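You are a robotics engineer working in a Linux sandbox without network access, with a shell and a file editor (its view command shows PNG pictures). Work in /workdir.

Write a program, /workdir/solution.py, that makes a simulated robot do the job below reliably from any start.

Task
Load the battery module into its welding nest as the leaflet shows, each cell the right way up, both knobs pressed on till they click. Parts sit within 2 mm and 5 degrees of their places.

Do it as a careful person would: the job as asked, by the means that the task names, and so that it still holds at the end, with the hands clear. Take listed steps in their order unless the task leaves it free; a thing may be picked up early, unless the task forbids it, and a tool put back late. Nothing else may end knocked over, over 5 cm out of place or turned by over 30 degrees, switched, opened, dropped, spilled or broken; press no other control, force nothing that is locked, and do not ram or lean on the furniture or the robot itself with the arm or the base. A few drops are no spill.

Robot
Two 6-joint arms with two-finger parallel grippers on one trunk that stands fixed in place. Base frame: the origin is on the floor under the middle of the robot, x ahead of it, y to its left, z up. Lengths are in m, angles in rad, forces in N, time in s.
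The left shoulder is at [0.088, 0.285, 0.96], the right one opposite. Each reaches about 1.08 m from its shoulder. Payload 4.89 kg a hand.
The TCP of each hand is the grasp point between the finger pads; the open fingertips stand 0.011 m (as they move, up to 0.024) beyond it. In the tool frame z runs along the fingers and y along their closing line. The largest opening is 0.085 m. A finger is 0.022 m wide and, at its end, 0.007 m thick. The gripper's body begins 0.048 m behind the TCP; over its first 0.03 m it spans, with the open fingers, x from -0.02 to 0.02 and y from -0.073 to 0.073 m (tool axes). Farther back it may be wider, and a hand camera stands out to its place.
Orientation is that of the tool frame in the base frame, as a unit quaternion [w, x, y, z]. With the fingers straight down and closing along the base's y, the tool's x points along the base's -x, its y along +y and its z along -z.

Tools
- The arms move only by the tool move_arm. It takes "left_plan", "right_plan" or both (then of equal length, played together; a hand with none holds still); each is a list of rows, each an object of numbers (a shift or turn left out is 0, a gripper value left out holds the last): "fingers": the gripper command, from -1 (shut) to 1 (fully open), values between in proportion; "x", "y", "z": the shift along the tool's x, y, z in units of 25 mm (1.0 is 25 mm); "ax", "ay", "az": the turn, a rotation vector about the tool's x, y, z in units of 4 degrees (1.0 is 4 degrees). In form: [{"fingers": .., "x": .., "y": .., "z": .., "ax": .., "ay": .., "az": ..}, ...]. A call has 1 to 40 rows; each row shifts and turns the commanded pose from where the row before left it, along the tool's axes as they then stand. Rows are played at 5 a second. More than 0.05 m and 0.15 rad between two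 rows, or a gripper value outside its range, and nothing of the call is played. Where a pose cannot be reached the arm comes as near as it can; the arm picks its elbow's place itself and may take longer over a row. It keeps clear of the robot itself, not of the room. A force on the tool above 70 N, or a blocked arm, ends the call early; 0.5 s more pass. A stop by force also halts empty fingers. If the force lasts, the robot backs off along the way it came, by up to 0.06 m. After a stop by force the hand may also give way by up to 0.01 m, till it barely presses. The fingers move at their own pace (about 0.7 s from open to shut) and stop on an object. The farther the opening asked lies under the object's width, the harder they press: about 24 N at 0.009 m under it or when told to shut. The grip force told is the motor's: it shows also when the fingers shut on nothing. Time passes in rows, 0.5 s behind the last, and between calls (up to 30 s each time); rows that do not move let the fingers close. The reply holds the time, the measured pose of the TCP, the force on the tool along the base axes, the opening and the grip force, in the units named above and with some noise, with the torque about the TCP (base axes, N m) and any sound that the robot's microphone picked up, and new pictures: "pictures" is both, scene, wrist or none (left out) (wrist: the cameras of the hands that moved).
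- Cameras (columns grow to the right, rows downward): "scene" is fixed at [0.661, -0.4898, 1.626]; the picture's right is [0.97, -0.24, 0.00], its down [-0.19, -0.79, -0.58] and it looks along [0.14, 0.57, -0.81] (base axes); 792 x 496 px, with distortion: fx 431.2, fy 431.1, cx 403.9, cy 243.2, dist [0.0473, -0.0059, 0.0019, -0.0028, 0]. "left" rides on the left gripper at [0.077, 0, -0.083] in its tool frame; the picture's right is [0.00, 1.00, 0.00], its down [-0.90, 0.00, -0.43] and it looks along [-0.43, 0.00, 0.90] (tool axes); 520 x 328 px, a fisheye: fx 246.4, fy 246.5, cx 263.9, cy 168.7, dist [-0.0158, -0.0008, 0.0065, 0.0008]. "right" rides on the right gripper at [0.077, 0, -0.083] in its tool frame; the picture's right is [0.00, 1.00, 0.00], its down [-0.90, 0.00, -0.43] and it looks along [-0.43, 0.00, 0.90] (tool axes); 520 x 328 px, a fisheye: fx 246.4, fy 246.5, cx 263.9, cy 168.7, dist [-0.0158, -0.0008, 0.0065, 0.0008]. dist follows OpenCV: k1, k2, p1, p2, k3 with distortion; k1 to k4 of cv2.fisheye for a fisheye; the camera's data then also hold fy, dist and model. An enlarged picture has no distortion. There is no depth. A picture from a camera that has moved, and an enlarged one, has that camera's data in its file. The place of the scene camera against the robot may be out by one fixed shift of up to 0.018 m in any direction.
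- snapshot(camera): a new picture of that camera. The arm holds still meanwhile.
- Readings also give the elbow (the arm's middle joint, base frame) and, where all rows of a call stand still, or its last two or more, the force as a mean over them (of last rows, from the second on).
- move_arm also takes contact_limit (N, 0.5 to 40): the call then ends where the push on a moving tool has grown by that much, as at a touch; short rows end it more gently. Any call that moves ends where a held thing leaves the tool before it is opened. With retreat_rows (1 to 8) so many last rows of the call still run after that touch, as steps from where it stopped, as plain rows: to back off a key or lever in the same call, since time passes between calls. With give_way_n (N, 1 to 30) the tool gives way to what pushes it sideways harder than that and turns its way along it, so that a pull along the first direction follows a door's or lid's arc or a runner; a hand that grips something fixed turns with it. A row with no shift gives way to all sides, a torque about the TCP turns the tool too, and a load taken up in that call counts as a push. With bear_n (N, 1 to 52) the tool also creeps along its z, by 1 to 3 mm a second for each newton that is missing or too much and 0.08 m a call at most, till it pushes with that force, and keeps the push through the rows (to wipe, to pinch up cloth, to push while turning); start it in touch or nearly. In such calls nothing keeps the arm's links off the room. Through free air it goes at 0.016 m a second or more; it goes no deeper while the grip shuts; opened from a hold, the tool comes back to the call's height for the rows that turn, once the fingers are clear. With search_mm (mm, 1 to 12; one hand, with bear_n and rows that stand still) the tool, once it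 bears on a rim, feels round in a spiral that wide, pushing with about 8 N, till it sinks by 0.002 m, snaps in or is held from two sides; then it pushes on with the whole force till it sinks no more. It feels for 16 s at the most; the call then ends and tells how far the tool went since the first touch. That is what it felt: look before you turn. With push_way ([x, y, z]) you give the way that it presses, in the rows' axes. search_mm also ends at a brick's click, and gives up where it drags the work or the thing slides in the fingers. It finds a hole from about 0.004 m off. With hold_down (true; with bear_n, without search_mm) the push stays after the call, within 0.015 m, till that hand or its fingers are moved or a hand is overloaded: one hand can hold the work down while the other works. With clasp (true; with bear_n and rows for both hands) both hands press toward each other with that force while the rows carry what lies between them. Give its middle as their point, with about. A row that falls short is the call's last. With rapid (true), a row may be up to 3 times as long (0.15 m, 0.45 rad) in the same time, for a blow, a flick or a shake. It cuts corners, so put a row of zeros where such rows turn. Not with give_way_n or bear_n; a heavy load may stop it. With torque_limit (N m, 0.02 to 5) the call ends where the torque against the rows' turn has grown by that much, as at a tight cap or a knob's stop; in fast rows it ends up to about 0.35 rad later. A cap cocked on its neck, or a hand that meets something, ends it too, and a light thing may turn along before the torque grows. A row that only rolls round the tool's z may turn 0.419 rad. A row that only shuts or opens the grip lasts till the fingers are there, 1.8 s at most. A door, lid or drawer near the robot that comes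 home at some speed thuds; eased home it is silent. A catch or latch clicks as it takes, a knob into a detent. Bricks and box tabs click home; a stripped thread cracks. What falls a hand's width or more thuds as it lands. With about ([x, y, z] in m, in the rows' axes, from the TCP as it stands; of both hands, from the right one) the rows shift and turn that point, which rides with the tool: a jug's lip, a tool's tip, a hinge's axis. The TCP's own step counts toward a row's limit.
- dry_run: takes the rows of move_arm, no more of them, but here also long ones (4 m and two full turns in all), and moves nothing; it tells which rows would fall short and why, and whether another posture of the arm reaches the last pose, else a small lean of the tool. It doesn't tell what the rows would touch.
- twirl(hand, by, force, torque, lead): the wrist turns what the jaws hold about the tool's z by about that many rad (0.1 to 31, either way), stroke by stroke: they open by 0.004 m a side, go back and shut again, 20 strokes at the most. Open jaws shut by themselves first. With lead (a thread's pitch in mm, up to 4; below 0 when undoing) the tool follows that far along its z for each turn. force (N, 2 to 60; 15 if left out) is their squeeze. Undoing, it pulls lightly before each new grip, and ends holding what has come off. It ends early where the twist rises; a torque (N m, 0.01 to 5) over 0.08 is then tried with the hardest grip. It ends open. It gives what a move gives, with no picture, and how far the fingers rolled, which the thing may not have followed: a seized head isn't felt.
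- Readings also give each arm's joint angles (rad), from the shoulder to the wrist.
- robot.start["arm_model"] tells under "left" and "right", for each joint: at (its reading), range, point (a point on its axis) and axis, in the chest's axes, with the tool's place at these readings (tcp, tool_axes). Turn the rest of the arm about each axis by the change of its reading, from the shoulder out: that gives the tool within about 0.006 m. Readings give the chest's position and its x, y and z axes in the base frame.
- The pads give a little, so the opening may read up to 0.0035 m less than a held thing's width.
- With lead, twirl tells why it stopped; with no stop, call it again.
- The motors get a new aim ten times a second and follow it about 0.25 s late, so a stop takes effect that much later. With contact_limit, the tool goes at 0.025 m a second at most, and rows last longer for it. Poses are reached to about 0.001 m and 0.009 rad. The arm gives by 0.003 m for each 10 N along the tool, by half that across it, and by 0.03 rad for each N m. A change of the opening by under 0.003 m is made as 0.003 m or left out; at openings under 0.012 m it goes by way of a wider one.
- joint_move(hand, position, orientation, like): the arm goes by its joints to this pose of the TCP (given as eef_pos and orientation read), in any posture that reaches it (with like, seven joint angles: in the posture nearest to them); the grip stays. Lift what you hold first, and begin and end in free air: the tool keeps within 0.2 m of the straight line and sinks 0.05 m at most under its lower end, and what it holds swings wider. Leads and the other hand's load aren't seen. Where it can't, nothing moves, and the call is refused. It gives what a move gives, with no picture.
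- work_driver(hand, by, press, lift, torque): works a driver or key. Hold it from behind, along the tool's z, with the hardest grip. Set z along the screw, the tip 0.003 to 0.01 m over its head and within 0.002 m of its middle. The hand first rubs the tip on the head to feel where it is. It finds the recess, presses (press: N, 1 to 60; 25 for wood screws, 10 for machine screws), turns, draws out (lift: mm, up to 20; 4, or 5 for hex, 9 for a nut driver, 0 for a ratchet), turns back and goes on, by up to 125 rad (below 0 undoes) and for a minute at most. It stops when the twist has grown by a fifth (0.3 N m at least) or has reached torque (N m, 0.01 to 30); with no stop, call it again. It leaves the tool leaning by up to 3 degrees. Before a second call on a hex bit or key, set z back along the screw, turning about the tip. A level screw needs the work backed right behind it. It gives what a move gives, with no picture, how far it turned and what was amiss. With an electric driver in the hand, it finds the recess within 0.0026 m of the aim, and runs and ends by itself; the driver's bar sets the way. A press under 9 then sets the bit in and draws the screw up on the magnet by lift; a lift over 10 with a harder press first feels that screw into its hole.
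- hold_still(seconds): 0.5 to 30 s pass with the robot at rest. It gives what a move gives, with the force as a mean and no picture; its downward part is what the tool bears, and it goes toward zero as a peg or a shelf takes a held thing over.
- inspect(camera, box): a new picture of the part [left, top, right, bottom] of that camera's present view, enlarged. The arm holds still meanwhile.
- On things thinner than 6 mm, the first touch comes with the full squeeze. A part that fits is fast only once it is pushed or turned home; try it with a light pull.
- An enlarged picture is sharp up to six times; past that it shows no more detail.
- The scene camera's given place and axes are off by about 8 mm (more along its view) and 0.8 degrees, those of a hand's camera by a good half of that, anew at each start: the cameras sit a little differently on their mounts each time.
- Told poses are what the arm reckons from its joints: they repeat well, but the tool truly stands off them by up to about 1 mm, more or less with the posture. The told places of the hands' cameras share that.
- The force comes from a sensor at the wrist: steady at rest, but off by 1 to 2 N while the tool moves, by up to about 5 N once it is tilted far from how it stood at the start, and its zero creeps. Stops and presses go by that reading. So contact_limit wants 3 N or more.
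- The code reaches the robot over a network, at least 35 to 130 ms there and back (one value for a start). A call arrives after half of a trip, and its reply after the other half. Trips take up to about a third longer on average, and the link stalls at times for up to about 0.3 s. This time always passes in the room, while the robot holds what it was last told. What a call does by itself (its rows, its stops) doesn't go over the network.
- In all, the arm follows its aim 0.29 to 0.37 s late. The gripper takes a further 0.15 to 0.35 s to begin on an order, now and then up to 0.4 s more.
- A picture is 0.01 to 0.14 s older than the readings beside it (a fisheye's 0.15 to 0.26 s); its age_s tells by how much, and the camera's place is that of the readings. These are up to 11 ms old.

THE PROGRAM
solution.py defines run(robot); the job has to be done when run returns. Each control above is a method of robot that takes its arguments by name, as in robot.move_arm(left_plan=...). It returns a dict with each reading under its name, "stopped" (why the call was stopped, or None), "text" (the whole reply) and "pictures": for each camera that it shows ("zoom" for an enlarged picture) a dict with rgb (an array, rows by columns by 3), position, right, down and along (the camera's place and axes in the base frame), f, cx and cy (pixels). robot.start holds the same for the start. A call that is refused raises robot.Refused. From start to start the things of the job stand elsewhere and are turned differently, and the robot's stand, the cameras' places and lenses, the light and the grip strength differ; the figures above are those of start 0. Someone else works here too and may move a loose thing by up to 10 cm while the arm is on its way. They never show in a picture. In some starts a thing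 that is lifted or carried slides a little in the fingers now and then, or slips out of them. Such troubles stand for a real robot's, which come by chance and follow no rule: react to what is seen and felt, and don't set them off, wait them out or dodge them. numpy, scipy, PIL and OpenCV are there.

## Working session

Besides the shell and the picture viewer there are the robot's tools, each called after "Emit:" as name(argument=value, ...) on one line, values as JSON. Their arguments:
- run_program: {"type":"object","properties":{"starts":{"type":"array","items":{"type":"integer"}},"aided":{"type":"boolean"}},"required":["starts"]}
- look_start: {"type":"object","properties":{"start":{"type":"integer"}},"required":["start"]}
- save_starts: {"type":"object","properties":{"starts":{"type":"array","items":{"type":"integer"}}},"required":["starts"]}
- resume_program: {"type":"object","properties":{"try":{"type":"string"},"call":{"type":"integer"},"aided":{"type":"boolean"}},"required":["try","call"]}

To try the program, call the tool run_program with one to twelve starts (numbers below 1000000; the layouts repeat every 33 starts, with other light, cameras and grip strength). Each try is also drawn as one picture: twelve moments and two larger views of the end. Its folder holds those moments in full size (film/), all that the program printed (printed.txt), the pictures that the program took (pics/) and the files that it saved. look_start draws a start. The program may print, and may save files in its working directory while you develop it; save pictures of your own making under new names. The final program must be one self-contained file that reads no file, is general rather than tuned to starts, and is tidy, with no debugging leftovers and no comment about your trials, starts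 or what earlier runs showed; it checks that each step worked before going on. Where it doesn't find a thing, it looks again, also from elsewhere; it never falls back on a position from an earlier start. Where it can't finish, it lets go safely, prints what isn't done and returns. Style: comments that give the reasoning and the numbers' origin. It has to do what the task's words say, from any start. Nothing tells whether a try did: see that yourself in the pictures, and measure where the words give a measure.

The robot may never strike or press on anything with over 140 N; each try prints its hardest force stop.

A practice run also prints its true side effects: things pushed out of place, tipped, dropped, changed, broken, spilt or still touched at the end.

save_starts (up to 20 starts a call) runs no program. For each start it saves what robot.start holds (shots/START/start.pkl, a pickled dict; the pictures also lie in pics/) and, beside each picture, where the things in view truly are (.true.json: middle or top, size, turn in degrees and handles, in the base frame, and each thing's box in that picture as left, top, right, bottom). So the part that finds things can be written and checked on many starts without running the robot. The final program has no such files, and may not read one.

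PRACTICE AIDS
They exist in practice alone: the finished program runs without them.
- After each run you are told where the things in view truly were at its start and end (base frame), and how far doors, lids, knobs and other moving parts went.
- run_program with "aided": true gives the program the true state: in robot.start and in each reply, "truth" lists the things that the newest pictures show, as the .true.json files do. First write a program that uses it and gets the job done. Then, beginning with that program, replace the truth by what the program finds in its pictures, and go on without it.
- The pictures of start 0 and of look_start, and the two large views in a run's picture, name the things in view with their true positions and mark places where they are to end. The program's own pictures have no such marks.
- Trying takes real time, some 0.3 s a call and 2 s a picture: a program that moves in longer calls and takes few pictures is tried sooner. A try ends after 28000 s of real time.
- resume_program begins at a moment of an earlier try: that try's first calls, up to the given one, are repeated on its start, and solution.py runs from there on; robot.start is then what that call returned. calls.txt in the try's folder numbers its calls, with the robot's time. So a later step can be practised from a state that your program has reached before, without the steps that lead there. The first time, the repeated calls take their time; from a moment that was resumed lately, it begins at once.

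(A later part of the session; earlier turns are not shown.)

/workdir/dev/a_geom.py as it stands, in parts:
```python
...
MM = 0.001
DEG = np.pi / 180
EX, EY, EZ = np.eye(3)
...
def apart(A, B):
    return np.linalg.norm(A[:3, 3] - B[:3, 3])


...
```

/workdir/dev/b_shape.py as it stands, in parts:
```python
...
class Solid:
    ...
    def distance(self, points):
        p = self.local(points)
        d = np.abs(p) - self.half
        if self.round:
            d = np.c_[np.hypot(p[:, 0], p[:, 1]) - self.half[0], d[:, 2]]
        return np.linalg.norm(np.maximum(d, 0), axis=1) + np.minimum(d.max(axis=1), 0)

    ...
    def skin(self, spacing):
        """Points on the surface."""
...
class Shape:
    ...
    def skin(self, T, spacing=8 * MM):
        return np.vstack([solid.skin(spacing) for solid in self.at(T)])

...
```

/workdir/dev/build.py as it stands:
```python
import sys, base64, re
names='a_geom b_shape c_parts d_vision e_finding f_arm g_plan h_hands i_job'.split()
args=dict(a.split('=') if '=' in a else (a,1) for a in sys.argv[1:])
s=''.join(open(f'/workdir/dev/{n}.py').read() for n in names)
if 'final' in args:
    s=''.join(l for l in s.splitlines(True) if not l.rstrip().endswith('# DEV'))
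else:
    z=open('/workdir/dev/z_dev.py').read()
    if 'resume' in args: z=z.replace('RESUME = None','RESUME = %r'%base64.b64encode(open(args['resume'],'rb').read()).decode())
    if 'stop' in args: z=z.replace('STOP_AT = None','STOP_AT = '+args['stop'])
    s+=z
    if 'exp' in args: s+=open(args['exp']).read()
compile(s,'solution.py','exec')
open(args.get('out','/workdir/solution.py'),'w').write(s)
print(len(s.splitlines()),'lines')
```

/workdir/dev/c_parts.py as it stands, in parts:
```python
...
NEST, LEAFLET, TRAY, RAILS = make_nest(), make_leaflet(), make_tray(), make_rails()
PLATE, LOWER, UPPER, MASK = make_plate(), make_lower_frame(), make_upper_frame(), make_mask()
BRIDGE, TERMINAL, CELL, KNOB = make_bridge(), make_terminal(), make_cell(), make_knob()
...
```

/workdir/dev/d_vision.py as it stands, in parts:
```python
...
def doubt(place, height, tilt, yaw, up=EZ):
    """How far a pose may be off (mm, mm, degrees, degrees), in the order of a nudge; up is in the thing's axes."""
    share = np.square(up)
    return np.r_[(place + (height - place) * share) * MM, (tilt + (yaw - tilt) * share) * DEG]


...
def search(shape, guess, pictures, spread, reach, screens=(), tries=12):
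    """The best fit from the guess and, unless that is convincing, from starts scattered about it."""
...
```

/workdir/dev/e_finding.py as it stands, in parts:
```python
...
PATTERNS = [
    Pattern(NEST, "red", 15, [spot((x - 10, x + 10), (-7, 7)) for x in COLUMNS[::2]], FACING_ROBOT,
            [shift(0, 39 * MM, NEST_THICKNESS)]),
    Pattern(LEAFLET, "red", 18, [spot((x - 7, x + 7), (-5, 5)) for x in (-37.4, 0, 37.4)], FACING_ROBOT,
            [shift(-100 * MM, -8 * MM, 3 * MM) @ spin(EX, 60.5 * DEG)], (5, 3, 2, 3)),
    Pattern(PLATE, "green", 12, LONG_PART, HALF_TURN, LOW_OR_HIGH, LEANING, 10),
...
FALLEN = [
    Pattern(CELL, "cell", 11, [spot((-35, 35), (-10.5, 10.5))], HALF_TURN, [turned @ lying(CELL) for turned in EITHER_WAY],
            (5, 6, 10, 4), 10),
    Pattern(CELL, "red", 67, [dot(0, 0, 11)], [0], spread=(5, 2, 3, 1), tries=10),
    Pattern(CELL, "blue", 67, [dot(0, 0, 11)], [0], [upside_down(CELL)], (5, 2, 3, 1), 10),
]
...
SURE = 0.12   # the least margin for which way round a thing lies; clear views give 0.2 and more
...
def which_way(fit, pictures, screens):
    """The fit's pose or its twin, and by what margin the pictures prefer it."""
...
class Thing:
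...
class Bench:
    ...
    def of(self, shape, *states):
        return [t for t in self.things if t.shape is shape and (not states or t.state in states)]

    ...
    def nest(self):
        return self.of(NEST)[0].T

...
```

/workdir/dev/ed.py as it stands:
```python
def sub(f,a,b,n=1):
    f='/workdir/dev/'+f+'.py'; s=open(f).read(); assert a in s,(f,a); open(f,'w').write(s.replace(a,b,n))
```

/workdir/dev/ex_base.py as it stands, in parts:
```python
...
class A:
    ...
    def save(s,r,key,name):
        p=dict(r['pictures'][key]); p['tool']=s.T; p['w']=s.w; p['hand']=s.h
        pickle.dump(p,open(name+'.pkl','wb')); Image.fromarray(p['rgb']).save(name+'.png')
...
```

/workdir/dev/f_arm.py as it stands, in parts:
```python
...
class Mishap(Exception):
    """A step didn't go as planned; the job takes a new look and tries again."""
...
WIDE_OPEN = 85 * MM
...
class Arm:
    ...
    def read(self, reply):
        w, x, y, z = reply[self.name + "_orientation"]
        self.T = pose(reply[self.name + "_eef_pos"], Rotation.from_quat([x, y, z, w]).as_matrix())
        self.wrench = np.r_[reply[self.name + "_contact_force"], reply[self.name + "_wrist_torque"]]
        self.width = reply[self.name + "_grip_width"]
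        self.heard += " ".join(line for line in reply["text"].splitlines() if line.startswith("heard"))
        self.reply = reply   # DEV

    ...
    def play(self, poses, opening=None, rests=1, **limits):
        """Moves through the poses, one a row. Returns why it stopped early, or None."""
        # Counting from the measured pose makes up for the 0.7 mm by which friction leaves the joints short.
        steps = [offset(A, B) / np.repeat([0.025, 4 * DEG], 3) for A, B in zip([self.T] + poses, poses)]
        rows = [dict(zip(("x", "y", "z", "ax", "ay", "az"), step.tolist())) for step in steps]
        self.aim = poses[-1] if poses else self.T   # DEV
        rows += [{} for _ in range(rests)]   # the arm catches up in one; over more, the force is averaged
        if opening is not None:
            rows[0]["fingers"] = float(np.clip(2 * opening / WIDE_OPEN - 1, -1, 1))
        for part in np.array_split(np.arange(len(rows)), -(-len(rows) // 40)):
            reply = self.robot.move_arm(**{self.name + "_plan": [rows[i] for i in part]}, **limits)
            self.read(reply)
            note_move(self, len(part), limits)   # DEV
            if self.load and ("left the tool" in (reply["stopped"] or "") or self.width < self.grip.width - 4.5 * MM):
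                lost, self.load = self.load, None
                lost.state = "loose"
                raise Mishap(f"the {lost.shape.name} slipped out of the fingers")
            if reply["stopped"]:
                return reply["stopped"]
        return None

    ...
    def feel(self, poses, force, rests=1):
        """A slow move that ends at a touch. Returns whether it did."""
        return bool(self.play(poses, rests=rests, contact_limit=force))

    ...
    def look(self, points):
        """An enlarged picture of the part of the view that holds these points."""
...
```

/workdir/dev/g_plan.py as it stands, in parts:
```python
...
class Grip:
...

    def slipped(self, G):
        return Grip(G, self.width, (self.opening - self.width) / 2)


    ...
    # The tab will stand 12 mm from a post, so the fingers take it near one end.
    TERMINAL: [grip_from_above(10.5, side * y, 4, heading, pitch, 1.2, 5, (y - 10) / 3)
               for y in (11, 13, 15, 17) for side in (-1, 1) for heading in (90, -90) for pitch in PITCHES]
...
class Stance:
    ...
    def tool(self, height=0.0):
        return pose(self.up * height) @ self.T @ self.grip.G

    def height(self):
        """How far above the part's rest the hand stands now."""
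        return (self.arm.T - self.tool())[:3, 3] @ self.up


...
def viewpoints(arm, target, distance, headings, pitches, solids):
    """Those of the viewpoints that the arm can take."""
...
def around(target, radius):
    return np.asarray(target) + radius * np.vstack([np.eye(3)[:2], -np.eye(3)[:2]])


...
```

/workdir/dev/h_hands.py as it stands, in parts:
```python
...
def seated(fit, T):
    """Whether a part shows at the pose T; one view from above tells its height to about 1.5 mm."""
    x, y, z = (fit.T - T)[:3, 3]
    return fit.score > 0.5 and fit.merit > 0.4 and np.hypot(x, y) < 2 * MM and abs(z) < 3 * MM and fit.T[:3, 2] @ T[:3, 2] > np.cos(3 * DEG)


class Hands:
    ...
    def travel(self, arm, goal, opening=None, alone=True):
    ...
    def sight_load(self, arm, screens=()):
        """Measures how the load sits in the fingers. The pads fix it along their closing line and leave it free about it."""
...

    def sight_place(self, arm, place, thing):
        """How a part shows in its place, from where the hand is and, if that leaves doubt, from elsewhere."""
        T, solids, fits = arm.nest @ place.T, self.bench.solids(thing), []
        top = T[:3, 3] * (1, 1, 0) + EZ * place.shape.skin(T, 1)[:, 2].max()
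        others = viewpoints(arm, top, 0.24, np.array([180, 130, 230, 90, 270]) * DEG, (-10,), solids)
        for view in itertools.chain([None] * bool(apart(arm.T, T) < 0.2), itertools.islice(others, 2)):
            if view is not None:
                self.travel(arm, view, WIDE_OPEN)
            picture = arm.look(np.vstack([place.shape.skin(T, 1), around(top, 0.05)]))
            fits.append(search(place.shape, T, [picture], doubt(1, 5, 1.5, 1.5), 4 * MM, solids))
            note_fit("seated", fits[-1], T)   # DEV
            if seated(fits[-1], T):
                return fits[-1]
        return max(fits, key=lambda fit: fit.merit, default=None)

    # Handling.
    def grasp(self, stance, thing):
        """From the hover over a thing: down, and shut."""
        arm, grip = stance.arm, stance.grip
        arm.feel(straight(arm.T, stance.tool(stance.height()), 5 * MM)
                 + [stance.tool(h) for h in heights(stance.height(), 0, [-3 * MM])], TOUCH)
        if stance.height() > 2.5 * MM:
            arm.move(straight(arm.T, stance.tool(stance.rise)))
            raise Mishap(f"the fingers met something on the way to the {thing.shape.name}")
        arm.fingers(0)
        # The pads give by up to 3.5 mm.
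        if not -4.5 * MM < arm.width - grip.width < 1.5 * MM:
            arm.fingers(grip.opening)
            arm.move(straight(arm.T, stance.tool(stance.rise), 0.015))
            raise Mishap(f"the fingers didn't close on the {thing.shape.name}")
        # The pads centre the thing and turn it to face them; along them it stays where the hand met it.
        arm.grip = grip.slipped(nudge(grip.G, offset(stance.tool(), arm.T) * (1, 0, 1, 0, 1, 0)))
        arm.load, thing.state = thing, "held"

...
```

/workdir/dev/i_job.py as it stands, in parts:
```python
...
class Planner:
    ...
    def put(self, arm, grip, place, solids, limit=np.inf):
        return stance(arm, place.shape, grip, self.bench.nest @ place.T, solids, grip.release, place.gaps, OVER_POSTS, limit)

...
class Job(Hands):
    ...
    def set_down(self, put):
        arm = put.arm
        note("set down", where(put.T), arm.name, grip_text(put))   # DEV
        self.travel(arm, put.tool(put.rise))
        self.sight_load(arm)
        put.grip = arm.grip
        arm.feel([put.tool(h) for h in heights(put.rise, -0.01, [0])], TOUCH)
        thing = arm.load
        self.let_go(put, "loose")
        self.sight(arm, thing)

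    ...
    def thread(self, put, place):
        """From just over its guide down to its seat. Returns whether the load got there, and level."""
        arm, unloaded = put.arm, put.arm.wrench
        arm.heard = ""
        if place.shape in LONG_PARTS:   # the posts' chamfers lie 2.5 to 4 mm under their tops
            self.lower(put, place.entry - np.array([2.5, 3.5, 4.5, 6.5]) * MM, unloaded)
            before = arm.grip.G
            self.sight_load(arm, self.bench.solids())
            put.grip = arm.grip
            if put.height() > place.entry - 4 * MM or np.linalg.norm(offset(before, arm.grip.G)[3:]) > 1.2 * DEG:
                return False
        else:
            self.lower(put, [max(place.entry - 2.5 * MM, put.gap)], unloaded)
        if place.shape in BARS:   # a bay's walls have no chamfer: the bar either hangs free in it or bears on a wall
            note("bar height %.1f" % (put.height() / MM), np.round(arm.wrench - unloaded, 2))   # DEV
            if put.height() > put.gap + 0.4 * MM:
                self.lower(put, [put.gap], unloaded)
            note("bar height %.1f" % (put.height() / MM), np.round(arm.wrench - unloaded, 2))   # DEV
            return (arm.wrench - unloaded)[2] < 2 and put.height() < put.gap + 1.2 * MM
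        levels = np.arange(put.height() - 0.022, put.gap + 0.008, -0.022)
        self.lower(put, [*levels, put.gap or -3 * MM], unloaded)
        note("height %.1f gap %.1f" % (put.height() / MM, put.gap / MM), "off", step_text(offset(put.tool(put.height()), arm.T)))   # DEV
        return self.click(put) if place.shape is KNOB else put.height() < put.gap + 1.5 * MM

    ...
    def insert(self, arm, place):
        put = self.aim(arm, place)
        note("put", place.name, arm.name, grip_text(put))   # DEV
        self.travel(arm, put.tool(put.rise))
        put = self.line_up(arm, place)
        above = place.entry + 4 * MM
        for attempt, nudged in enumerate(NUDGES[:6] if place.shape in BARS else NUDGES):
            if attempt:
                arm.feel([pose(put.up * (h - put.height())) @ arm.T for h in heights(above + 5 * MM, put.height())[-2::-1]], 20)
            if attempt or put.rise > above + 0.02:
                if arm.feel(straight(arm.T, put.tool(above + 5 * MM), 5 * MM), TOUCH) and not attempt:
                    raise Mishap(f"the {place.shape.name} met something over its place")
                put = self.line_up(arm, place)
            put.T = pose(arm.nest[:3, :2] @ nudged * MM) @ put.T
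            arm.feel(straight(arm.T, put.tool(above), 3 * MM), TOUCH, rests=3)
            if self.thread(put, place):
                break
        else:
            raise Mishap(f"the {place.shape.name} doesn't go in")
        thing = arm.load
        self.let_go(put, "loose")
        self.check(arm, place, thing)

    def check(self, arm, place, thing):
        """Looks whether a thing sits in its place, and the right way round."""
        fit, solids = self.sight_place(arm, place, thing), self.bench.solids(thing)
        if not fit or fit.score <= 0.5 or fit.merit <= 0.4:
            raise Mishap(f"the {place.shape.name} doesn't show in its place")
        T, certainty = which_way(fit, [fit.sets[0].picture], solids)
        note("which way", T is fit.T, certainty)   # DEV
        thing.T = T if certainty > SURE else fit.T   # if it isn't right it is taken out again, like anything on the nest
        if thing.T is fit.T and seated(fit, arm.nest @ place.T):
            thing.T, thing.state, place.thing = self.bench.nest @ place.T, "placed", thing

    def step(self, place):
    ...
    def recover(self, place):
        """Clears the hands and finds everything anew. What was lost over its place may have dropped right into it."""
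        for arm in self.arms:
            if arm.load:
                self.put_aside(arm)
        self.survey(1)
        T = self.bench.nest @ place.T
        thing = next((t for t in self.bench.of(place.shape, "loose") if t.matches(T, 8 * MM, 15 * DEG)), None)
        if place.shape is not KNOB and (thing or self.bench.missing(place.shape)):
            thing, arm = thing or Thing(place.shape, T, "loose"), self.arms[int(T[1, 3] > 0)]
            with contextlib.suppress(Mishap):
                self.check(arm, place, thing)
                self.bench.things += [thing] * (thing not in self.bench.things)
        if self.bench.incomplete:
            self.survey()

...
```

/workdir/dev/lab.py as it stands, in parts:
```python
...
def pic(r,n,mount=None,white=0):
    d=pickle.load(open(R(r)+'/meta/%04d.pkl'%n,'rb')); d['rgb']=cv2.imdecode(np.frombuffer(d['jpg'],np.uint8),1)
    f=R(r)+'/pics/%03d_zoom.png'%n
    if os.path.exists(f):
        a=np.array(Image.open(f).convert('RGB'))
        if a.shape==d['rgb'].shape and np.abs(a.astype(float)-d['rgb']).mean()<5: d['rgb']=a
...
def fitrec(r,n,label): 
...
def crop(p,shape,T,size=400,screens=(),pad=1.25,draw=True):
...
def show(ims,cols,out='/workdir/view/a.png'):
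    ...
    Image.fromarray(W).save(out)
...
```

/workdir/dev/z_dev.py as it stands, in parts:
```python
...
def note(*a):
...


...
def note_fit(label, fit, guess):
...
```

```bash
cd /workdir; for r in 021_start57 021_start59 021_start39 021_start52; do echo $r; grep -A8 "fetch terminal" runs/$r/log.txt | grep -E "fetch|  [lr] 1r" | sed -E 's/err.* w / w /' | cut -c1-170; done; grep -h "slipped" -B4 runs/021_start{57,39}/log.txt | sed -E 's/err \[[^]]*\]//' | cut -c1-250
```

```text
021_start57
 688 c375 t838 fetch terminal bus bar (952.1 -176.7 740.0) yaw -170.2 tilt 0.0 right G(10 0 29) pitch -10 heading -170 open 36 gap 0.0 cost 0.66+0.68
 693 c379 t848    r 1r  (942.1 -178.5 770.2)  w 28.1 25.5  
 707 c389 t865 fetch terminal bus bar (835.1 -92.1 828.7) yaw 90.0 tilt 0.1 right G(10 11 28) pitch -0 heading 180 open 12 gap 0.0 cost 0.33+0.92
 711 c391 t869 fetch terminal bus bar (827.2 -92.2 827.7) yaw 90.2 tilt 1.7 right G(10 -11 28) pitch -1 heading -180 open 12 gap 0.0 cost 0.33+0.88
 717 c395 t877    r 1r  (838.4 -82.2 856.8)  w 0.0 21.1  
021_start59
 583 c329 t718 fetch terminal bus bar (933.3 81.4 739.9) yaw 3.1 tilt 0.0 left G(1 0 30) pitch 20 heading 3 open 36 gap 0.0 cost 1.14+3.07
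 592 c334 t735    l 1r  (933.5 80.3 770.2)  w 28.0 44.8  
 612 c345 t757 fetch terminal bus bar (835.1 -91.9 829.1) yaw 90.1 tilt 0.2 right G(10 11 28) pitch -0 heading -180 open 12 gap 0.0 cost 0.33+1.08
 618 c348 t768 fetch terminal bus bar (828.5 -90.7 827.8) yaw 90.3 tilt 0.7 right G(10 -11 28) pitch -1 heading -180 open 12 gap 0.0 cost 0.33+1.17
 624 c352 t775    r 1r  (840.4 -81.0 857.7)  w 0.0 32.4  
021_start39
 459 c259 t545 fetch terminal bus bar (1016.5 26.9 740.0) yaw 70.3 tilt 0.0 left G(10 20 29) pitch -30 heading 160 open 12 gap 0.0 cost 1.77+2.38
 466 c264 t560    l 1r  (1002.2 43.9 770.1)  w 2.1 31.1  
 687 c390 t835 fetch terminal bus bar (715.3 -80.9 739.9) yaw 90.1 tilt 0.0 right G(7 -0 28) pitch 0 heading -90 open 36 gap 0.0 cost 0.50+0.50
 693 c394 t848    r 1r  (715.1 -74.1 768.2)  w 27.9 37.9  
021_start52
  92 c41 t86 fetch terminal bus bar (932.2 -70.8 740.0) yaw 126.9 tilt 0.0 right G(11 -5 29) pitch 20 heading 37 open 12 gap 0.0 cost 0.97+1.16
 101 c45 t104    r 1r  (930.6 -59.0 769.6)  w 2.0 30.5  
  85 c45 t86 fit sight bridge bus bar score 1.00 merit 0.85 n 48 moved [0.2 0.5 0.0 | -0.00 -0.03 0.13]  (929.7 -27.3 739.9) yaw 165.2 tilt 0.1 pics [45]
  87 c46 t92    r 24r {'contact_limit': 4} (926.9 -36.4 769.1)  F [0.9, -0.4, 1.9] M [-0.08, 0.15, 0.11] w 18.5 0.1  
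  89 c47 t94    r 1r  (926.9 -36.4 769.2)  F [0.4, -0.4, 1.8] M [-0.03, 0.12, 0.11] w 8.1 25.9  
  90 c48 t96    r 9r  (927.4 -36.8 840.3)  F [0.6, -0.1, 0.6] M [-0.04, 0.09, 0.09] w 0.0 19.1 stopped in row 7 (right hand): the held thing left the tool; the commanded pose is now the measured one STOP
  90 c48 t96 MISHAP the bridge bus bar slipped out of the fingers
--
 386 c211 t480 fit sight battery cell score 0.97 merit 0.80 n 75 moved [-0.9 -2.2 -0.1 | 0.00 -0.05 0.00]  (827.7 182.0 739.9) yaw 0.0 tilt 0.0 pics [211]
 388 c212 t486    r 21r {'contact_limit': 4} (821.3 175.1 822.1)  F [1.5, -0.6, 1.4] M [0.0, 0.26, 0.15] w 32.8 0.0  
 389 c213 t487    r 1r  (821.4 175.0 822.2)  F [1.5, -0.4, 1.6] M [-0.04, 0.23, 0.14] w 21.3 25.5  
 390 c214 t488    r 9r  (821.2 174.8 868.9)  F [1.6, -0.4, 0.9] M [0.02, 0.25, 0.14] w 0.0 20.5 stopped in row 5 (right hand): the held thing left the tool; the commanded pose is now the measured one STOP
 390 c214 t488 MISHAP the battery cell slipped out of the fingers
--
 521 c297 t637 fit sight battery cell score 0.98 merit 0.98 n 108 moved [-0.5 0.5 -0.0 | -0.00 -0.08 -0.00]  (1025.3 262.8 740.0) yaw -0.0 tilt 0.2 pics [297]
 523 c298 t642    l 22r {'contact_limit': 4} (1016.5 264.7 823.3)  F [1.1, 1.2, 0.1] M [-0.21, 0.13, -0.04] w 32.7 0.0  
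 524 c299 t644    l 1r  (1016.5 264.7 823.4)  F [1.1, 1.4, 0.5] M [-0.23, 0.12, -0.05] w 20.7 38.1  
 526 c300 t646    l 9r  (1016.7 264.6 909.4)  F [1.0, 0.9, -0.2] M [-0.18, 0.09, -0.03] w 0.0 30.7 stopped in row 9 (left hand): the held thing left the tool; the commanded pose is now the measured one STOP
 526 c300 t646 MISHAP the battery cell slipped out of the fingers
```

```bash
cd /workdir; export OPENBLAS_NUM_THREADS=1; cat > /tmp/e.py <<'E'
import sys; sys.path.insert(0,'/workdir/dev')
from ed import sub
sub('g_plan','''    def slipped(self, G):''','''    def holds(self, opening):
        """Whether shut fingers have the part between them; the pads give by up to 3.5 mm."""
        return max(self.width - 4.5 * MM, self.width / 2) < opening < self.width + 1.5 * MM

    def slipped(self, G):''')
sub('g_plan','heading, pitch, 1.2, 5,','heading, pitch, 2, 5,')
sub('f_arm','''or self.width < self.grip.width - 4.5 * MM):''','''or opening is None and not self.grip.holds(self.width)):''')
sub('h_hands','''        # The pads give by up to 3.5 mm.
        if not -4.5 * MM < arm.width - grip.width < 1.5 * MM:
''','''        if not grip.holds(arm.width):
''')
sub('h_hands','''        T, solids, fits = arm.nest @ place.T, self.bench.solids(thing), []
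        top = T[:3, 3] * (1, 1, 0) + EZ * place.shape.skin(T, 1)[:, 2].max()
        others = viewpoints(arm, top, 0.24, np.array([180, 130, 230, 90, 270]) * DEG, (-10,), solids)
        for view in itertools.chain([None] * bool(apart(arm.T, T) < 0.2), itertools.islice(others, 2)):
            if view is not None:
                self.travel(arm, view, WIDE_OPEN)
            picture = arm.look(np.vstack([place.shape.skin(T, 1), around(top, 0.05)]))
            fits.append(search(place.shape, T, [picture], doubt(1, 5, 1.5, 1.5), 4 * MM, solids))
            note_fit("seated", fits[-1], T)   # DEV
            if seated(fits[-1], T):
                return fits[-1]
        return max(fits, key=lambda fit: fit.merit, default=None)
''','''        skin, solids, fits = place.shape.skin(self.bench.nest @ place.T, 1), self.bench.solids(thing), []
        top = np.r_[skin[:, :2].mean(axis=0), skin[:, 2].max()]
        others = ((arm, view) for arm in sorted(self.arms, key=lambda arm: -arm.side * top[1])
                  for view in viewpoints(arm, top, 0.24, np.array([180, 130, 230, 90, 270]) * DEG, (-10,), solids))
        near = [(arm, None) for arm in self.arms if np.linalg.norm(arm.T[:3, 3] - top) < 0.2]
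        for arm, view in itertools.chain(near, itertools.islice(others, 2)):
            if view is not None:
                self.travel(arm, view, WIDE_OPEN)
            T, picture = arm.nest @ place.T, arm.look(np.vstack([skin, around(top, 0.05)]))
            fits.append(search(place.shape, T, [picture], doubt(1, 5, 1.5, 1.5), 4 * MM, solids))
            note_fit("seated", fits[-1], T)   # DEV
            if seated(fits[-1], T):
                return fits[-1], True
        return max(fits, key=lambda fit: fit.merit, default=None), False
''')
sub('h_hands','''    def sight_place(self, arm, place, thing):
        """How a part shows in its place, from where the hand is and, if that leaves doubt, from elsewhere."""''','''    def sight_place(self, place, thing):
        """How a part shows in its place, and whether it is seated. If one view leaves doubt, others follow."""''')
sub('i_job','''    def check(self, arm, place, thing):
        """Looks whether a thing sits in its place, and the right way round."""
        fit, solids = self.sight_place(arm, place, thing), self.bench.solids(thing)
        if not fit or fit.score <= 0.5 or fit.merit <= 0.4:
            raise Mishap(f"the {place.shape.name} doesn't show in its place")
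        T, certainty = which_way(fit, [fit.sets[0].picture], solids)
        note("which way", T is fit.T, certainty)   # DEV
        thing.T = T if certainty > SURE else fit.T   # if it isn't right it is taken out again, like anything on the nest
        if thing.T is fit.T and seated(fit, arm.nest @ place.T):
            thing.T, thing.state, place.thing = self.bench.nest @ place.T, "placed", thing
''','''    def check(self, place, thing):
        """Looks whether a thing sits in its place. If not, it is taken out again, like anything that lies on the nest."""
        fit, right = self.sight_place(place, thing)
        if not fit or fit.score <= 0.5 or fit.merit <= 0.4:
            raise Mishap(f"the {place.shape.name} doesn't show in its place")
        thing.T = fit.T
        if place.shape is UPPER:   # a bar that lay the other way round would have been missed by the fingers
            T, certainty = which_way(fit, [fit.sets[0].picture], self.bench.solids(thing))
            note("which way", T is fit.T, certainty)   # DEV
            if T is not fit.T and certainty > SURE:
                thing.T, right = T, False
        if right:
            thing.T, thing.state, place.thing = self.bench.nest @ place.T, "placed", thing
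''')
sub('i_job','self.check(arm, place, thing)','self.check(place, thing)',2)
sub('i_job','''            thing, arm = thing or Thing(place.shape, T, "loose"), self.arms[int(T[1, 3] > 0)]
''','''            thing = thing or Thing(place.shape, T, "loose")
''')
sub('i_job','''        self.sight_load(arm)
        put.grip = arm.grip
        arm.feel([put.tool(h)''','''        with contextlib.suppress(Mishap):   # however it sits in the fingers, it is lowered till it touches
            self.sight_load(arm)
        put.grip = arm.grip
        arm.feel([put.tool(h)''')
sub('i_job','put.height() < put.gap + 1.5 * MM','put.height() < put.gap + 2.5 * MM')
E
python3 /tmp/e.py; grep -n "knob" runs/021_start39/log.txt | grep fit | cut -c1-90 | head -12; python3 - <<'E'
from PIL import Image
import glob
d='/workdir/runs/021_start39/'
import re
L=[l for l in open(d+'log.txt') if 'fit' in l and 'knob' in l]
ns=[int(re.search(r'pics \[(\d+)',l).group(1)) for l in L][:6]
ims=[Image.open(d+'pics/%03d_zoom.png'%n).convert('RGB').point(lambda v:int(255*(v/255)**0.55)) for n in ns]
W=Image.new('RGB',(1200,800))
for k,i in enumerate(ims): W.paste(i.resize((400,400)),((k%3)*400,(k//3)*400))
W.save('/workdir/view/a.png')
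E
```

```text
661: 781 c457 t954 fit sight knob score 0.95 merit 0.95 n 58 moved [0.4 0.1 0.1 | -0.01 -0
668: 788 c462 t966 fit load knob score 0.97 merit 0.77 n 39 moved [-0.2 0.1 0.0 | -0.00 -0
678: 794 c468 t974 fit load knob score 1.00 merit 0.79 n 39 moved [-0.2 0.0 0.0 | -0.00 -0
691: 804 c476 t990 fit seated knob score 1.00 merit 1.00 n 60 moved [-0.6 -0.6 0.9 | 0.15 
696: 806 c478 t993 fit sight knob score 0.96 merit 0.96 n 56 moved [-0.4 -0.0 0.1 | -0.01 
703: 812 c483 t1005 fit load knob score 1.00 merit 0.79 n 37 moved [-0.1 0.0 0.0 | -0.01 -
716: 822 c491 t1022 fit seated knob score 1.00 merit 1.00 n 58 moved [0.1 0.2 0.7 | 0.08 -Traceback (most recent call last):
  File "<stdin>", line 7, in <module>
    fp = builtins.open(filename, "rb")
FileNotFoundError: [Errno 2] No such file or directory: '/workdir/runs/021_start39/pics/457_zoom.png'
```

View /workdir/view/a.png

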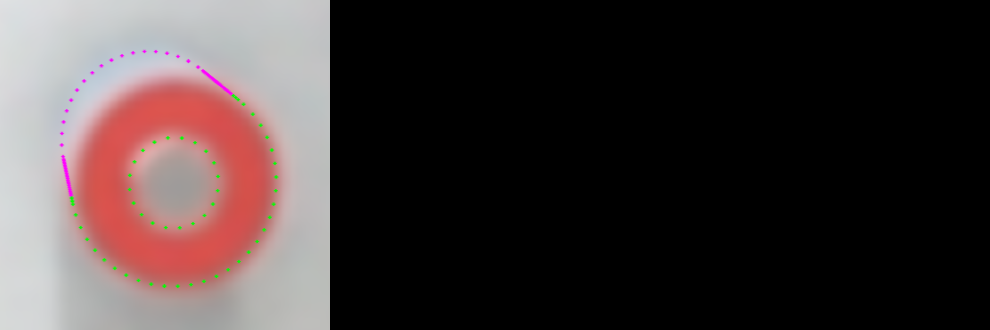

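```bash
cd /workdir; export OPENBLAS_NUM_THREADS=1; cat > /tmp/q.py <<'E'
exec(open('/workdir/dev/lab.py').read())
r='021_start39'; ims=[]
for n,l in ((457,'sight'),(462,'load'),(476,'seated'),(478,'sight')):
    p=pic(r,n); f=fitrec(r,n,l); p.image=p.image*2.2; ims.append(crop(p,KNOB,f['T'],300,pad=1.5,draw=False))
show(ims,4)
E
python3 /tmp/q.py
```

```text
(no output)
```

View /workdir/view/a.png

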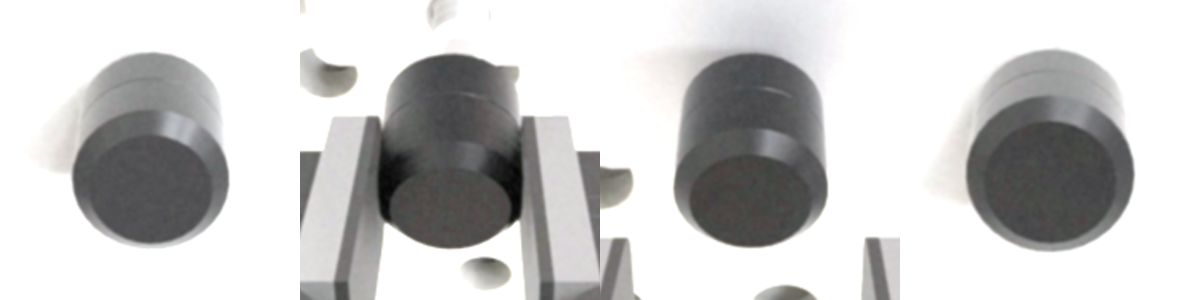

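```bash
cd /workdir; export OPENBLAS_NUM_THREADS=1; cat > /tmp/e.py <<'E'
import sys; sys.path.insert(0,'/workdir/dev')
from ed import sub
sub('e_finding','''            thing = Thing(shape, fit.T, "fixed" if''','''            if distance(shape.skin(fit.T), [nest.solids[0] for nest in self.of(NEST)]).min() < -4 * MM:
                continue   # it can't be inside the nest's plate, so it stands on it and is found at that height
            thing = Thing(shape, fit.T, "fixed" if''')
sub('e_finding','''                for pattern in FALLEN:
''','''                for pattern in FALLEN + PATTERNS[2:] * bool(ground):
''')
E
python3 /tmp/e.py; sed -n '/^class Solid/,/^def block/p' dev/b_shape.py | grep -n "def distance" -A10; python3 dev/build.py
```

```text
17:    def distance(self, points):
18-        p = self.local(points)
19-        d = np.abs(p) - self.half
20-        if self.round:
21-            d = np.c_[np.hypot(p[:, 0], p[:, 1]) - self.half[0], d[:, 2]]
22-        return np.linalg.norm(np.maximum(d, 0), axis=1) + np.minimum(d.max(axis=1), 0)
23-
24-    def hides(self, eye, points):
25-        """Which of the sight lines from the eye to the points pass through this solid."""
26-        o = self.local(eye)
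27-        d = self.local(points) - o
2217 lines
```

Emit:
run_program(starts=[66,67,68,70,71,73,74,75])

```text
start 66: the program ran to its end; ended at 1031 s after 490 calls; force stops 0; side effects: none; picture: runs/022_start66/film.png
truly, at the start (base frame, m): insulating plate middle [0.71, -0.228, 0.752], turned -91.0 degrees; lower cell frame middle [1.026, -0.219, 0.774], turned -22.0 degrees; upper cell frame middle [0.854, -0.193, 0.758], turned -91.0 degrees; battery cell middle [0.828, 0.439, 0.775], turned -90.0 degrees; battery cell middle [0.872, 0.484, 0.775], turned 102.0 degrees; battery cell middle [0.828, 0.387, 0.775], turned -90.0 degrees; battery cell middle [0.882, 0.387, 0.775], turned -90.0 degrees; battery cell middle [0.828, 0.335, 0.775], turned -90.0 degrees; battery cell middle [0.882, 0.335, 0.775], turned -90.0 degrees; battery cell middle [0.828, 0.283, 0.775], turned -90.0 degrees; battery cell middle [0.882, 0.283, 0.775], turned -90.0 degrees; battery cell middle [0.799, 0.201, 0.775], turned 89.0 degrees; battery cell middle [0.882, 0.231, 0.775], turned -90.0 degrees; bridge bus bar middle [0.927, 0.07, 0.746], turned -117.0 degrees; bridge bus bar middle [0.941, 0.156, 0.746], turned -48.0 degrees; terminal bus bar middle [0.63, 0.145, 0.746], turned -124.0 degrees
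truly, at the end (base frame, m): insulating plate middle [0.835, 0.06, 0.757], turned -90.0 degrees; lower cell frame middle [0.835, 0.06, 0.788], turned -90.0 degrees; upper cell frame middle [0.835, 0.06, 0.825], turned -90.0 degrees; battery cell middle [0.848, 0.112, 0.794], turned -136.0 degrees; battery cell middle [0.848, 0.086, 0.794], turned 93.0 degrees; battery cell middle [0.848, 0.06, 0.794], turned -165.0 degrees; battery cell middle [0.848, 0.034, 0.794], turned -120.0 degrees; battery cell middle [0.848, 0.008, 0.794], turned -150.0 degrees; battery cell middle [0.822, 0.086, 0.794], turned 142.0 degrees; battery cell middle [0.822, 0.06, 0.794], turned -38.0 degrees; battery cell middle [0.822, 0.034, 0.794], turned 8.0 degrees; battery cell middle [0.822, 0.008, 0.794], turned 68.0 degrees; battery cell middle [0.822, 0.112, 0.794], turned 172.0 degrees; bridge bus bar middle [0.835, 0.099, 0.835], turned 90.0 degrees; bridge bus bar middle [0.835, 0.047, 0.835], turned -90.0 degrees; terminal bus bar middle [0.835, 0.007, 0.835], turned -90.0 degrees
Trying again: the lower cell frame has slid too far in the fingers
The module is loaded and both knobs have clicked.

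start 67: the program ran to its end; ended at 973 s after 441 calls; force stops 0; side effects: none; picture: runs/022_start67/film.png
truly, at the start (base frame, m): insulating plate middle [0.735, -0.31, 0.752], turned -90.0 degrees; lower cell frame middle [1.018, -0.345, 0.769], turned 59.0 degrees; upper cell frame middle [0.857, -0.312, 0.758], turned -90.0 degrees; battery cell middle [0.828, 0.339, 0.775], turned -90.0 degrees; battery cell middle [0.97, 0.431, 0.775], turned 9.0 degrees; battery cell middle [0.828, 0.287, 0.775], turned -90.0 degrees; battery cell middle [0.882, 0.287, 0.775], turned -90.0 degrees; battery cell middle [0.828, 0.235, 0.775], turned -90.0 degrees; battery cell middle [0.882, 0.235, 0.775], turned -90.0 degrees; battery cell middle [0.828, 0.183, 0.775], turned -90.0 degrees; battery cell middle [0.882, 0.183, 0.775], turned -90.0 degrees; battery cell middle [0.773, 0.088, 0.775], turned 54.0 degrees; battery cell middle [0.882, 0.131, 0.775], turned -90.0 degrees; bridge bus bar middle [0.683, 0.073, 0.746], turned -168.0 degrees; bridge bus bar middle [0.739, -0.094, 0.746], turned -11.0 degrees; terminal bus bar middle [0.626, 0.154, 0.746], turned -176.0 degrees
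truly, at the end (base frame, m): insulating plate middle [0.835, -0.04, 0.757], turned 90.0 degrees; lower cell frame middle [0.835, -0.04, 0.788], turned 90.0 degrees; upper cell frame middle [0.835, -0.04, 0.825], turned -90.0 degrees; battery cell middle [0.848, -0.04, 0.794], turned -150.0 degrees; battery cell middle [0.848, -0.014, 0.794], turned 50.0 degrees; battery cell middle [0.822, 0.012, 0.794], turned -60.0 degrees; battery cell middle [0.848, -0.066, 0.794], turned -60.0 degrees; battery cell middle [0.822, -0.04, 0.794], turned -113.0 degrees; battery cell middle [0.822, -0.014, 0.794], turned -7.0 degrees; battery cell middle [0.848, -0.092, 0.794], turned -60.0 degrees; battery cell middle [0.822, -0.066, 0.794], turned -90.0 degrees; battery cell middle [0.848, 0.012, 0.794], turned 23.0 degrees; battery cell middle [0.822, -0.092, 0.794], turned -115.0 degrees; bridge bus bar middle [0.835, -0.001, 0.835], turned 90.0 degrees; bridge bus bar middle [0.835, -0.053, 0.835], turned -90.0 degrees; terminal bus bar middle [0.834, -0.093, 0.835], turned -90.0 degrees
The module is loaded and both knobs have clicked.

start 68: the program ran to its end; ended at 939 s after 456 calls; force stops 0; side effects: none; picture: runs/022_start68/film.png
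truly, at the start (base frame, m): insulating plate middle [0.735, -0.31, 0.752], turned -90.0 degrees; lower cell frame middle [1.029, -0.318, 0.775], turned -145.0 degrees; upper cell frame middle [0.816, -0.309, 0.758], turned -90.0 degrees; battery cell middle [0.796, 0.404, 0.775], turned 64.0 degrees; battery cell middle [0.875, 0.378, 0.775], turned -15.0 degrees; battery cell middle [0.828, 0.287, 0.775], turned -90.0 degrees; battery cell middle [0.882, 0.287, 0.775], turned -90.0 degrees; battery cell middle [0.828, 0.235, 0.775], turned -90.0 degrees; battery cell middle [0.882, 0.235, 0.775], turned -90.0 degrees; battery cell middle [0.828, 0.183, 0.775], turned -90.0 degrees; battery cell middle [0.882, 0.183, 0.775], turned -90.0 degrees; battery cell middle [0.717, 0.022, 0.775], turned 122.0 degrees; battery cell middle [0.882, 0.131, 0.775], turned -90.0 degrees; bridge bus bar middle [0.637, -0.021, 0.746], turned 170.0 degrees; bridge bus bar middle [0.913, -0.107, 0.746], turned -104.0 degrees; terminal bus bar middle [0.934, 0.042, 0.746], turned -163.0 degrees
truly, at the end (base frame, m): insulating plate middle [0.835, -0.04, 0.757], turned -90.0 degrees; lower cell frame middle [0.835, -0.04, 0.788], turned -90.0 degrees; upper cell frame middle [0.835, -0.04, 0.825], turned -90.0 degrees; battery cell middle [0.848, -0.014, 0.794], turned -20.0 degrees; battery cell middle [0.848, -0.066, 0.794], turned -91.0 degrees; battery cell middle [0.822, 0.012, 0.794], turned -52.0 degrees; battery cell middle [0.822, -0.014, 0.794], turned -2.0 degrees; battery cell middle [0.822, -0.04, 0.794], turned -114.0 degrees; battery cell middle [0.822, -0.066, 0.794], turned -92.0 degrees; battery cell middle [0.848, -0.092, 0.794], turned -60.0 degrees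; battery cell middle [0.822, -0.092, 0.794], turned -114.0 degrees; battery cell middle [0.848, -0.04, 0.794], turned 122.0 degrees; battery cell middle [0.848, 0.012, 0.794], turned -75.0 degrees; bridge bus bar middle [0.835, -0.053, 0.835], turned 90.0 degrees; bridge bus bar middle [0.835, -0.001, 0.835], turned -90.0 degrees; terminal bus bar middle [0.835, -0.092, 0.835], turned -91.0 degrees
Trying again: the lower cell frame has slid too far in the fingers
The module is loaded and both knobs have clicked.

start 70: the program ran to its end; ended at 1042 s after 513 calls; force stops 0; side effects: none; picture: runs/022_start70/film.png
truly, at the start (base frame, m): insulating plate middle [0.746, -0.36, 0.752], turned -92.0 degrees; lower cell frame middle [1.069, -0.354, 0.769], turned 61.0 degrees; upper cell frame middle [0.901, -0.342, 0.758], turned -94.0 degrees; battery cell middle [0.828, 0.289, 0.775], turned -90.0 degrees; battery cell middle [0.923, 0.246, 0.775], turned -151.0 degrees; battery cell middle [0.828, 0.237, 0.775], turned -90.0 degrees; battery cell middle [0.882, 0.237, 0.775], turned -90.0 degrees; battery cell middle [0.828, 0.185, 0.775], turned -90.0 degrees; battery cell middle [0.882, 0.185, 0.775], turned -90.0 degrees; battery cell middle [0.828, 0.133, 0.775], turned -90.0 degrees; battery cell middle [0.882, 0.133, 0.775], turned -90.0 degrees; battery cell middle [0.85, 0.031, 0.775], turned -161.0 degrees; battery cell middle [0.882, 0.081, 0.775], turned -90.0 degrees; bridge bus bar middle [0.921, -0.098, 0.746], turned 27.0 degrees; bridge bus bar middle [0.725, 0.112, 0.746], turned -132.0 degrees; terminal bus bar middle [0.728, -0.037, 0.746], turned 22.0 degrees
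truly, at the end (base frame, m): insulating plate middle [0.835, -0.09, 0.757], turned -90.0 degrees; lower cell frame middle [0.835, -0.09, 0.788], turned 90.0 degrees; upper cell frame middle [0.835, -0.09, 0.825], turned -90.0 degrees; battery cell middle [0.848, -0.064, 0.794], turned 8.0 degrees; battery cell middle [0.822, -0.116, 0.794], turned -100.0 degrees; battery cell middle [0.848, -0.116, 0.794], turned -15.0 degrees; battery cell middle [0.822, -0.064, 0.794], turned -10.0 degrees; battery cell middle [0.822, -0.038, 0.794], turned -40.0 degrees; battery cell middle [0.822, -0.09, 0.794], turned -114.0 degrees; battery cell middle [0.848, -0.09, 0.794], turned -45.0 degrees; battery cell middle [0.822, -0.142, 0.794], turned -99.0 degrees; battery cell middle [0.848, -0.038, 0.794], turned -131.0 degrees; battery cell middle [0.848, -0.142, 0.794], turned 165.0 degrees; bridge bus bar middle [0.921, -0.098, 0.746], turned 27.0 degrees; bridge bus bar middle [0.725, 0.112, 0.746], turned -132.0 degrees; terminal bus bar middle [0.751, -0.025, 0.741], turned -115.0 degrees
Trying again: the insulating plate slipped out of the fingers
Trying again: the battery cell slipped out of the fingers
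Trying again: the terminal bus bar slipped out of the fingers
Trying again: the terminal bus bar is no longer where it was
Trying again: the terminal bus bar is no longer where it was
Trying again: the terminal bus bar is no longer where it was
Trying again: the terminal bus bar is no longer where it was
Trying again: the terminal bus bar is no longer where it was
Trying again: the terminal bus bar is no longer where it was
Trying again: the terminal bus bar is no longer where it was
Stopped: too many tries. Not done: terminal bus bar, left bridge bus bar, middle bridge bus bar, welding mask, left knob, right knob.

start 71: the program ran to its end; ended at 920 s after 404 calls; force stops 0; side effects: none; picture: runs/022_start71/film.png
truly, at the start (base frame, m): insulating plate middle [0.696, -0.29, 0.752], turned -93.0 degrees; lower cell frame middle [0.973, -0.398, 0.775], turned 155.0 degrees; upper cell frame middle [0.914, -0.168, 0.748], turned 52.0 degrees; battery cell middle [0.708, 0.376, 0.775], turned 76.0 degrees; battery cell middle [0.955, 0.326, 0.775], turned -62.0 degrees; battery cell middle [0.828, 0.287, 0.775], turned -90.0 degrees; battery cell middle [0.961, 0.18, 0.775], turned -170.0 degrees; battery cell middle [0.828, 0.235, 0.775], turned -90.0 degrees; battery cell middle [0.882, 0.235, 0.775], turned -90.0 degrees; battery cell middle [0.743, 0.195, 0.775], turned 164.0 degrees; battery cell middle [0.882, 0.183, 0.775], turned -90.0 degrees; battery cell middle [0.8, 0.092, 0.775], turned 166.0 degrees; battery cell middle [0.876, 0.093, 0.775], turned -152.0 degrees; bridge bus bar middle [0.725, 0.281, 0.746], turned 43.0 degrees; bridge bus bar middle [0.662, 0.026, 0.746], turned -134.0 degrees; terminal bus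 bar middle [0.612, -0.11, 0.746], turned 92.0 degrees
truly, at the end (base frame, m): insulating plate middle [0.835, -0.04, 0.757], turned 90.0 degrees; lower cell frame middle [0.835, -0.04, 0.788], turned -90.0 degrees; upper cell frame middle [0.835, -0.04, 0.825], turned -90.0 degrees; battery cell middle [0.848, 0.012, 0.794], turned 32.0 degrees; battery cell middle [0.848, -0.014, 0.794], turned 1.0 degrees; battery cell middle [0.848, -0.066, 0.794], turned -15.0 degrees; battery cell middle [0.822, -0.092, 0.794], turned 150.0 degrees; battery cell middle [0.822, 0.012, 0.794], turned -44.0 degrees; battery cell middle [0.822, -0.014, 0.794], turned -6.0 degrees; battery cell middle [0.848, -0.092, 0.794], turned -166.0 degrees; battery cell middle [0.822, -0.04, 0.794], turned -111.0 degrees; battery cell middle [0.848, -0.04, 0.794], turned -120.0 degrees; battery cell middle [0.822, -0.066, 0.794], turned 50.0 degrees; bridge bus bar middle [0.835, -0.054, 0.835], turned 91.0 degrees; bridge bus bar middle [0.835, -0.001, 0.835], turned -90.0 degrees; terminal bus bar middle [0.834, -0.092, 0.835], turned -90.0 degrees
The module is loaded and both knobs have clicked.

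start 73: the program ran to its end; ended at 956 s after 462 calls; force stops 0; side effects: none; picture: runs/022_start73/film.png
truly, at the start (base frame, m): insulating plate middle [0.72, -0.29, 0.752], turned -89.0 degrees; lower cell frame middle [0.955, -0.376, 0.778], turned 81.0 degrees; upper cell frame middle [0.831, -0.31, 0.758], turned -93.0 degrees; battery cell middle [0.828, 0.339, 0.775], turned -90.0 degrees; battery cell middle [0.882, 0.339, 0.775], turned -90.0 degrees; battery cell middle [0.828, 0.287, 0.775], turned -90.0 degrees; battery cell middle [0.882, 0.287, 0.775], turned -90.0 degrees; battery cell middle [0.828, 0.235, 0.775], turned -90.0 degrees; battery cell middle [0.882, 0.235, 0.775], turned -90.0 degrees; battery cell middle [0.828, 0.183, 0.775], turned -90.0 degrees; battery cell middle [0.926, 0.186, 0.775], turned 155.0 degrees; battery cell middle [0.828, 0.131, 0.775], turned -90.0 degrees; battery cell middle [0.882, 0.131, 0.775], turned -90.0 degrees; bridge bus bar middle [0.629, -0.172, 0.746], turned 128.0 degrees; bridge bus bar middle [0.674, 0.014, 0.746], turned -62.0 degrees; terminal bus bar middle [0.72, 0.182, 0.746], turned -102.0 degrees
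truly, at the end (base frame, m): insulating plate middle [0.835, -0.04, 0.757], turned 90.0 degrees; lower cell frame middle [0.835, -0.04, 0.788], turned 90.0 degrees; upper cell frame middle [0.835, -0.04, 0.825], turned -90.0 degrees; battery cell middle [0.848, 0.012, 0.794], turned -135.0 degrees; battery cell middle [0.848, -0.014, 0.794], turned -60.0 degrees; battery cell middle [0.848, -0.066, 0.794], turned -15.0 degrees; battery cell middle [0.822, -0.014, 0.794], turned -9.0 degrees; battery cell middle [0.822, 0.012, 0.794], turned -45.0 degrees; battery cell middle [0.822, -0.04, 0.794], turned -113.0 degrees; battery cell middle [0.848, -0.092, 0.794], turned -60.0 degrees; battery cell middle [0.822, -0.066, 0.794], turned 101.0 degrees; battery cell middle [0.848, -0.04, 0.794], turned -45.0 degrees; battery cell middle [0.822, -0.092, 0.794], turned -114.0 degrees; bridge bus bar middle [0.835, -0.053, 0.835], turned 90.0 degrees; bridge bus bar middle [0.834, 0.0, 0.835], turned -90.0 degrees; terminal bus bar middle [0.835, -0.092, 0.835], turned -90.0 degrees
Trying again: the insulating plate slipped out of the fingers
The module is loaded and both knobs have clicked.

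start 74: the program ran to its end; ended at 909 s after 436 calls; force stops 0; side effects: none; picture: runs/022_start74/film.png
truly, at the start (base frame, m): insulating plate middle [0.688, -0.312, 0.752], turned -89.0 degrees; lower cell frame middle [1.075, -0.335, 0.769], turned 104.0 degrees; upper cell frame middle [0.87, -0.345, 0.758], turned -89.0 degrees; battery cell middle [0.828, 0.339, 0.775], turned -90.0 degrees; battery cell middle [0.882, 0.339, 0.775], turned -90.0 degrees; battery cell middle [0.828, 0.287, 0.775], turned -90.0 degrees; battery cell middle [0.966, 0.265, 0.775], turned -162.0 degrees; battery cell middle [0.828, 0.235, 0.775], turned -90.0 degrees; battery cell middle [0.882, 0.235, 0.775], turned -90.0 degrees; battery cell middle [0.828, 0.183, 0.775], turned -90.0 degrees; battery cell middle [0.882, 0.183, 0.775], turned -90.0 degrees; battery cell middle [0.828, 0.131, 0.775], turned -90.0 degrees; battery cell middle [0.882, 0.131, 0.775], turned -90.0 degrees; bridge bus bar middle [0.698, 0.135, 0.746], turned 88.0 degrees; bridge bus bar middle [0.718, -0.042, 0.746], turned -120.0 degrees; terminal bus bar middle [0.916, -0.183, 0.746], turned -132.0 degrees
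truly, at the end (base frame, m): insulating plate middle [0.835, -0.04, 0.757], turned 90.0 degrees; lower cell frame middle [0.835, -0.04, 0.788], turned 90.0 degrees; upper cell frame middle [0.835, -0.04, 0.825], turned -90.0 degrees; battery cell middle [0.848, 0.012, 0.794], turned -135.0 degrees; battery cell middle [0.848, -0.014, 0.794], turned -61.0 degrees; battery cell middle [0.848, -0.066, 0.794], turned -15.0 degrees; battery cell middle [0.822, -0.066, 0.794], turned 40.0 degrees; battery cell middle [0.822, 0.012, 0.794], turned -45.0 degrees; battery cell middle [0.822, -0.014, 0.794], turned -8.0 degrees; battery cell middle [0.848, -0.092, 0.794], turned -60.0 degrees; battery cell middle [0.822, -0.04, 0.794], turned -114.0 degrees; battery cell middle [0.848, -0.04, 0.794], turned -45.0 degrees; battery cell middle [0.822, -0.092, 0.794], turned -114.0 degrees; bridge bus bar middle [0.835, -0.001, 0.835], turned 90.0 degrees; bridge bus bar middle [0.836, -0.053, 0.835], turned -90.0 degrees; terminal bus bar middle [0.836, -0.093, 0.835], turned -90.0 degrees
The module is loaded and both knobs have clicked.

start 75: the program ran to its end; ended at 917 s after 441 calls; force stops 0; side effects: none; picture: runs/022_start75/film.png
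truly, at the start (base frame, m): insulating plate middle [0.774, -0.308, 0.752], turned -90.0 degrees; lower cell frame middle [0.692, -0.333, 0.769], turned -91.0 degrees; upper cell frame middle [0.876, -0.31, 0.758], turned -90.0 degrees; battery cell middle [0.878, 0.339, 0.775], turned -90.0 degrees; battery cell middle [0.943, 0.374, 0.775], turned 103.0 degrees; battery cell middle [0.878, 0.287, 0.775], turned -90.0 degrees; battery cell middle [0.932, 0.287, 0.775], turned -90.0 degrees; battery cell middle [0.878, 0.235, 0.775], turned -90.0 degrees; battery cell middle [0.932, 0.235, 0.775], turned -90.0 degrees; battery cell middle [0.878, 0.183, 0.775], turned -90.0 degrees; battery cell middle [0.932, 0.183, 0.775], turned -90.0 degrees; battery cell middle [0.807, -0.02, 0.775], turned 24.0 degrees; battery cell middle [0.932, 0.131, 0.775], turned -90.0 degrees; bridge bus bar middle [0.769, 0.092, 0.746], turned -139.0 degrees; bridge bus bar middle [0.792, 0.192, 0.746], turned -80.0 degrees; terminal bus bar middle [0.782, -0.175, 0.746], turned -117.0 degrees
truly, at the end (base frame, m): insulating plate middle [0.885, -0.04, 0.757], turned 90.0 degrees; lower cell frame middle [0.885, -0.04, 0.788], turned -90.0 degrees; upper cell frame middle [0.885, -0.04, 0.825], turned -90.0 degrees; battery cell middle [0.898, 0.012, 0.794], turned -135.0 degrees; battery cell middle [0.898, -0.014, 0.794], turned 47.0 degrees; battery cell middle [0.898, -0.066, 0.794], turned -60.0 degrees; battery cell middle [0.872, -0.014, 0.794], turned -81.0 degrees; battery cell middle [0.872, 0.012, 0.794], turned -61.0 degrees; battery cell middle [0.872, -0.04, 0.794], turned -144.0 degrees; battery cell middle [0.898, -0.092, 0.794], turned -60.0 degrees;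 battery cell middle [0.872, -0.066, 0.794], turned -135.0 degrees; battery cell middle [0.898, -0.04, 0.794], turned -6.0 degrees; battery cell middle [0.872, -0.092, 0.794], turned -112.0 degrees; bridge bus bar middle [0.885, -0.001, 0.835], turned -90.0 degrees; bridge bus bar middle [0.885, -0.052, 0.835], turned -91.0 degrees; terminal bus bar middle [0.885, -0.093, 0.835], turned -90.0 degrees
The module is loaded and both knobs have clicked.
```

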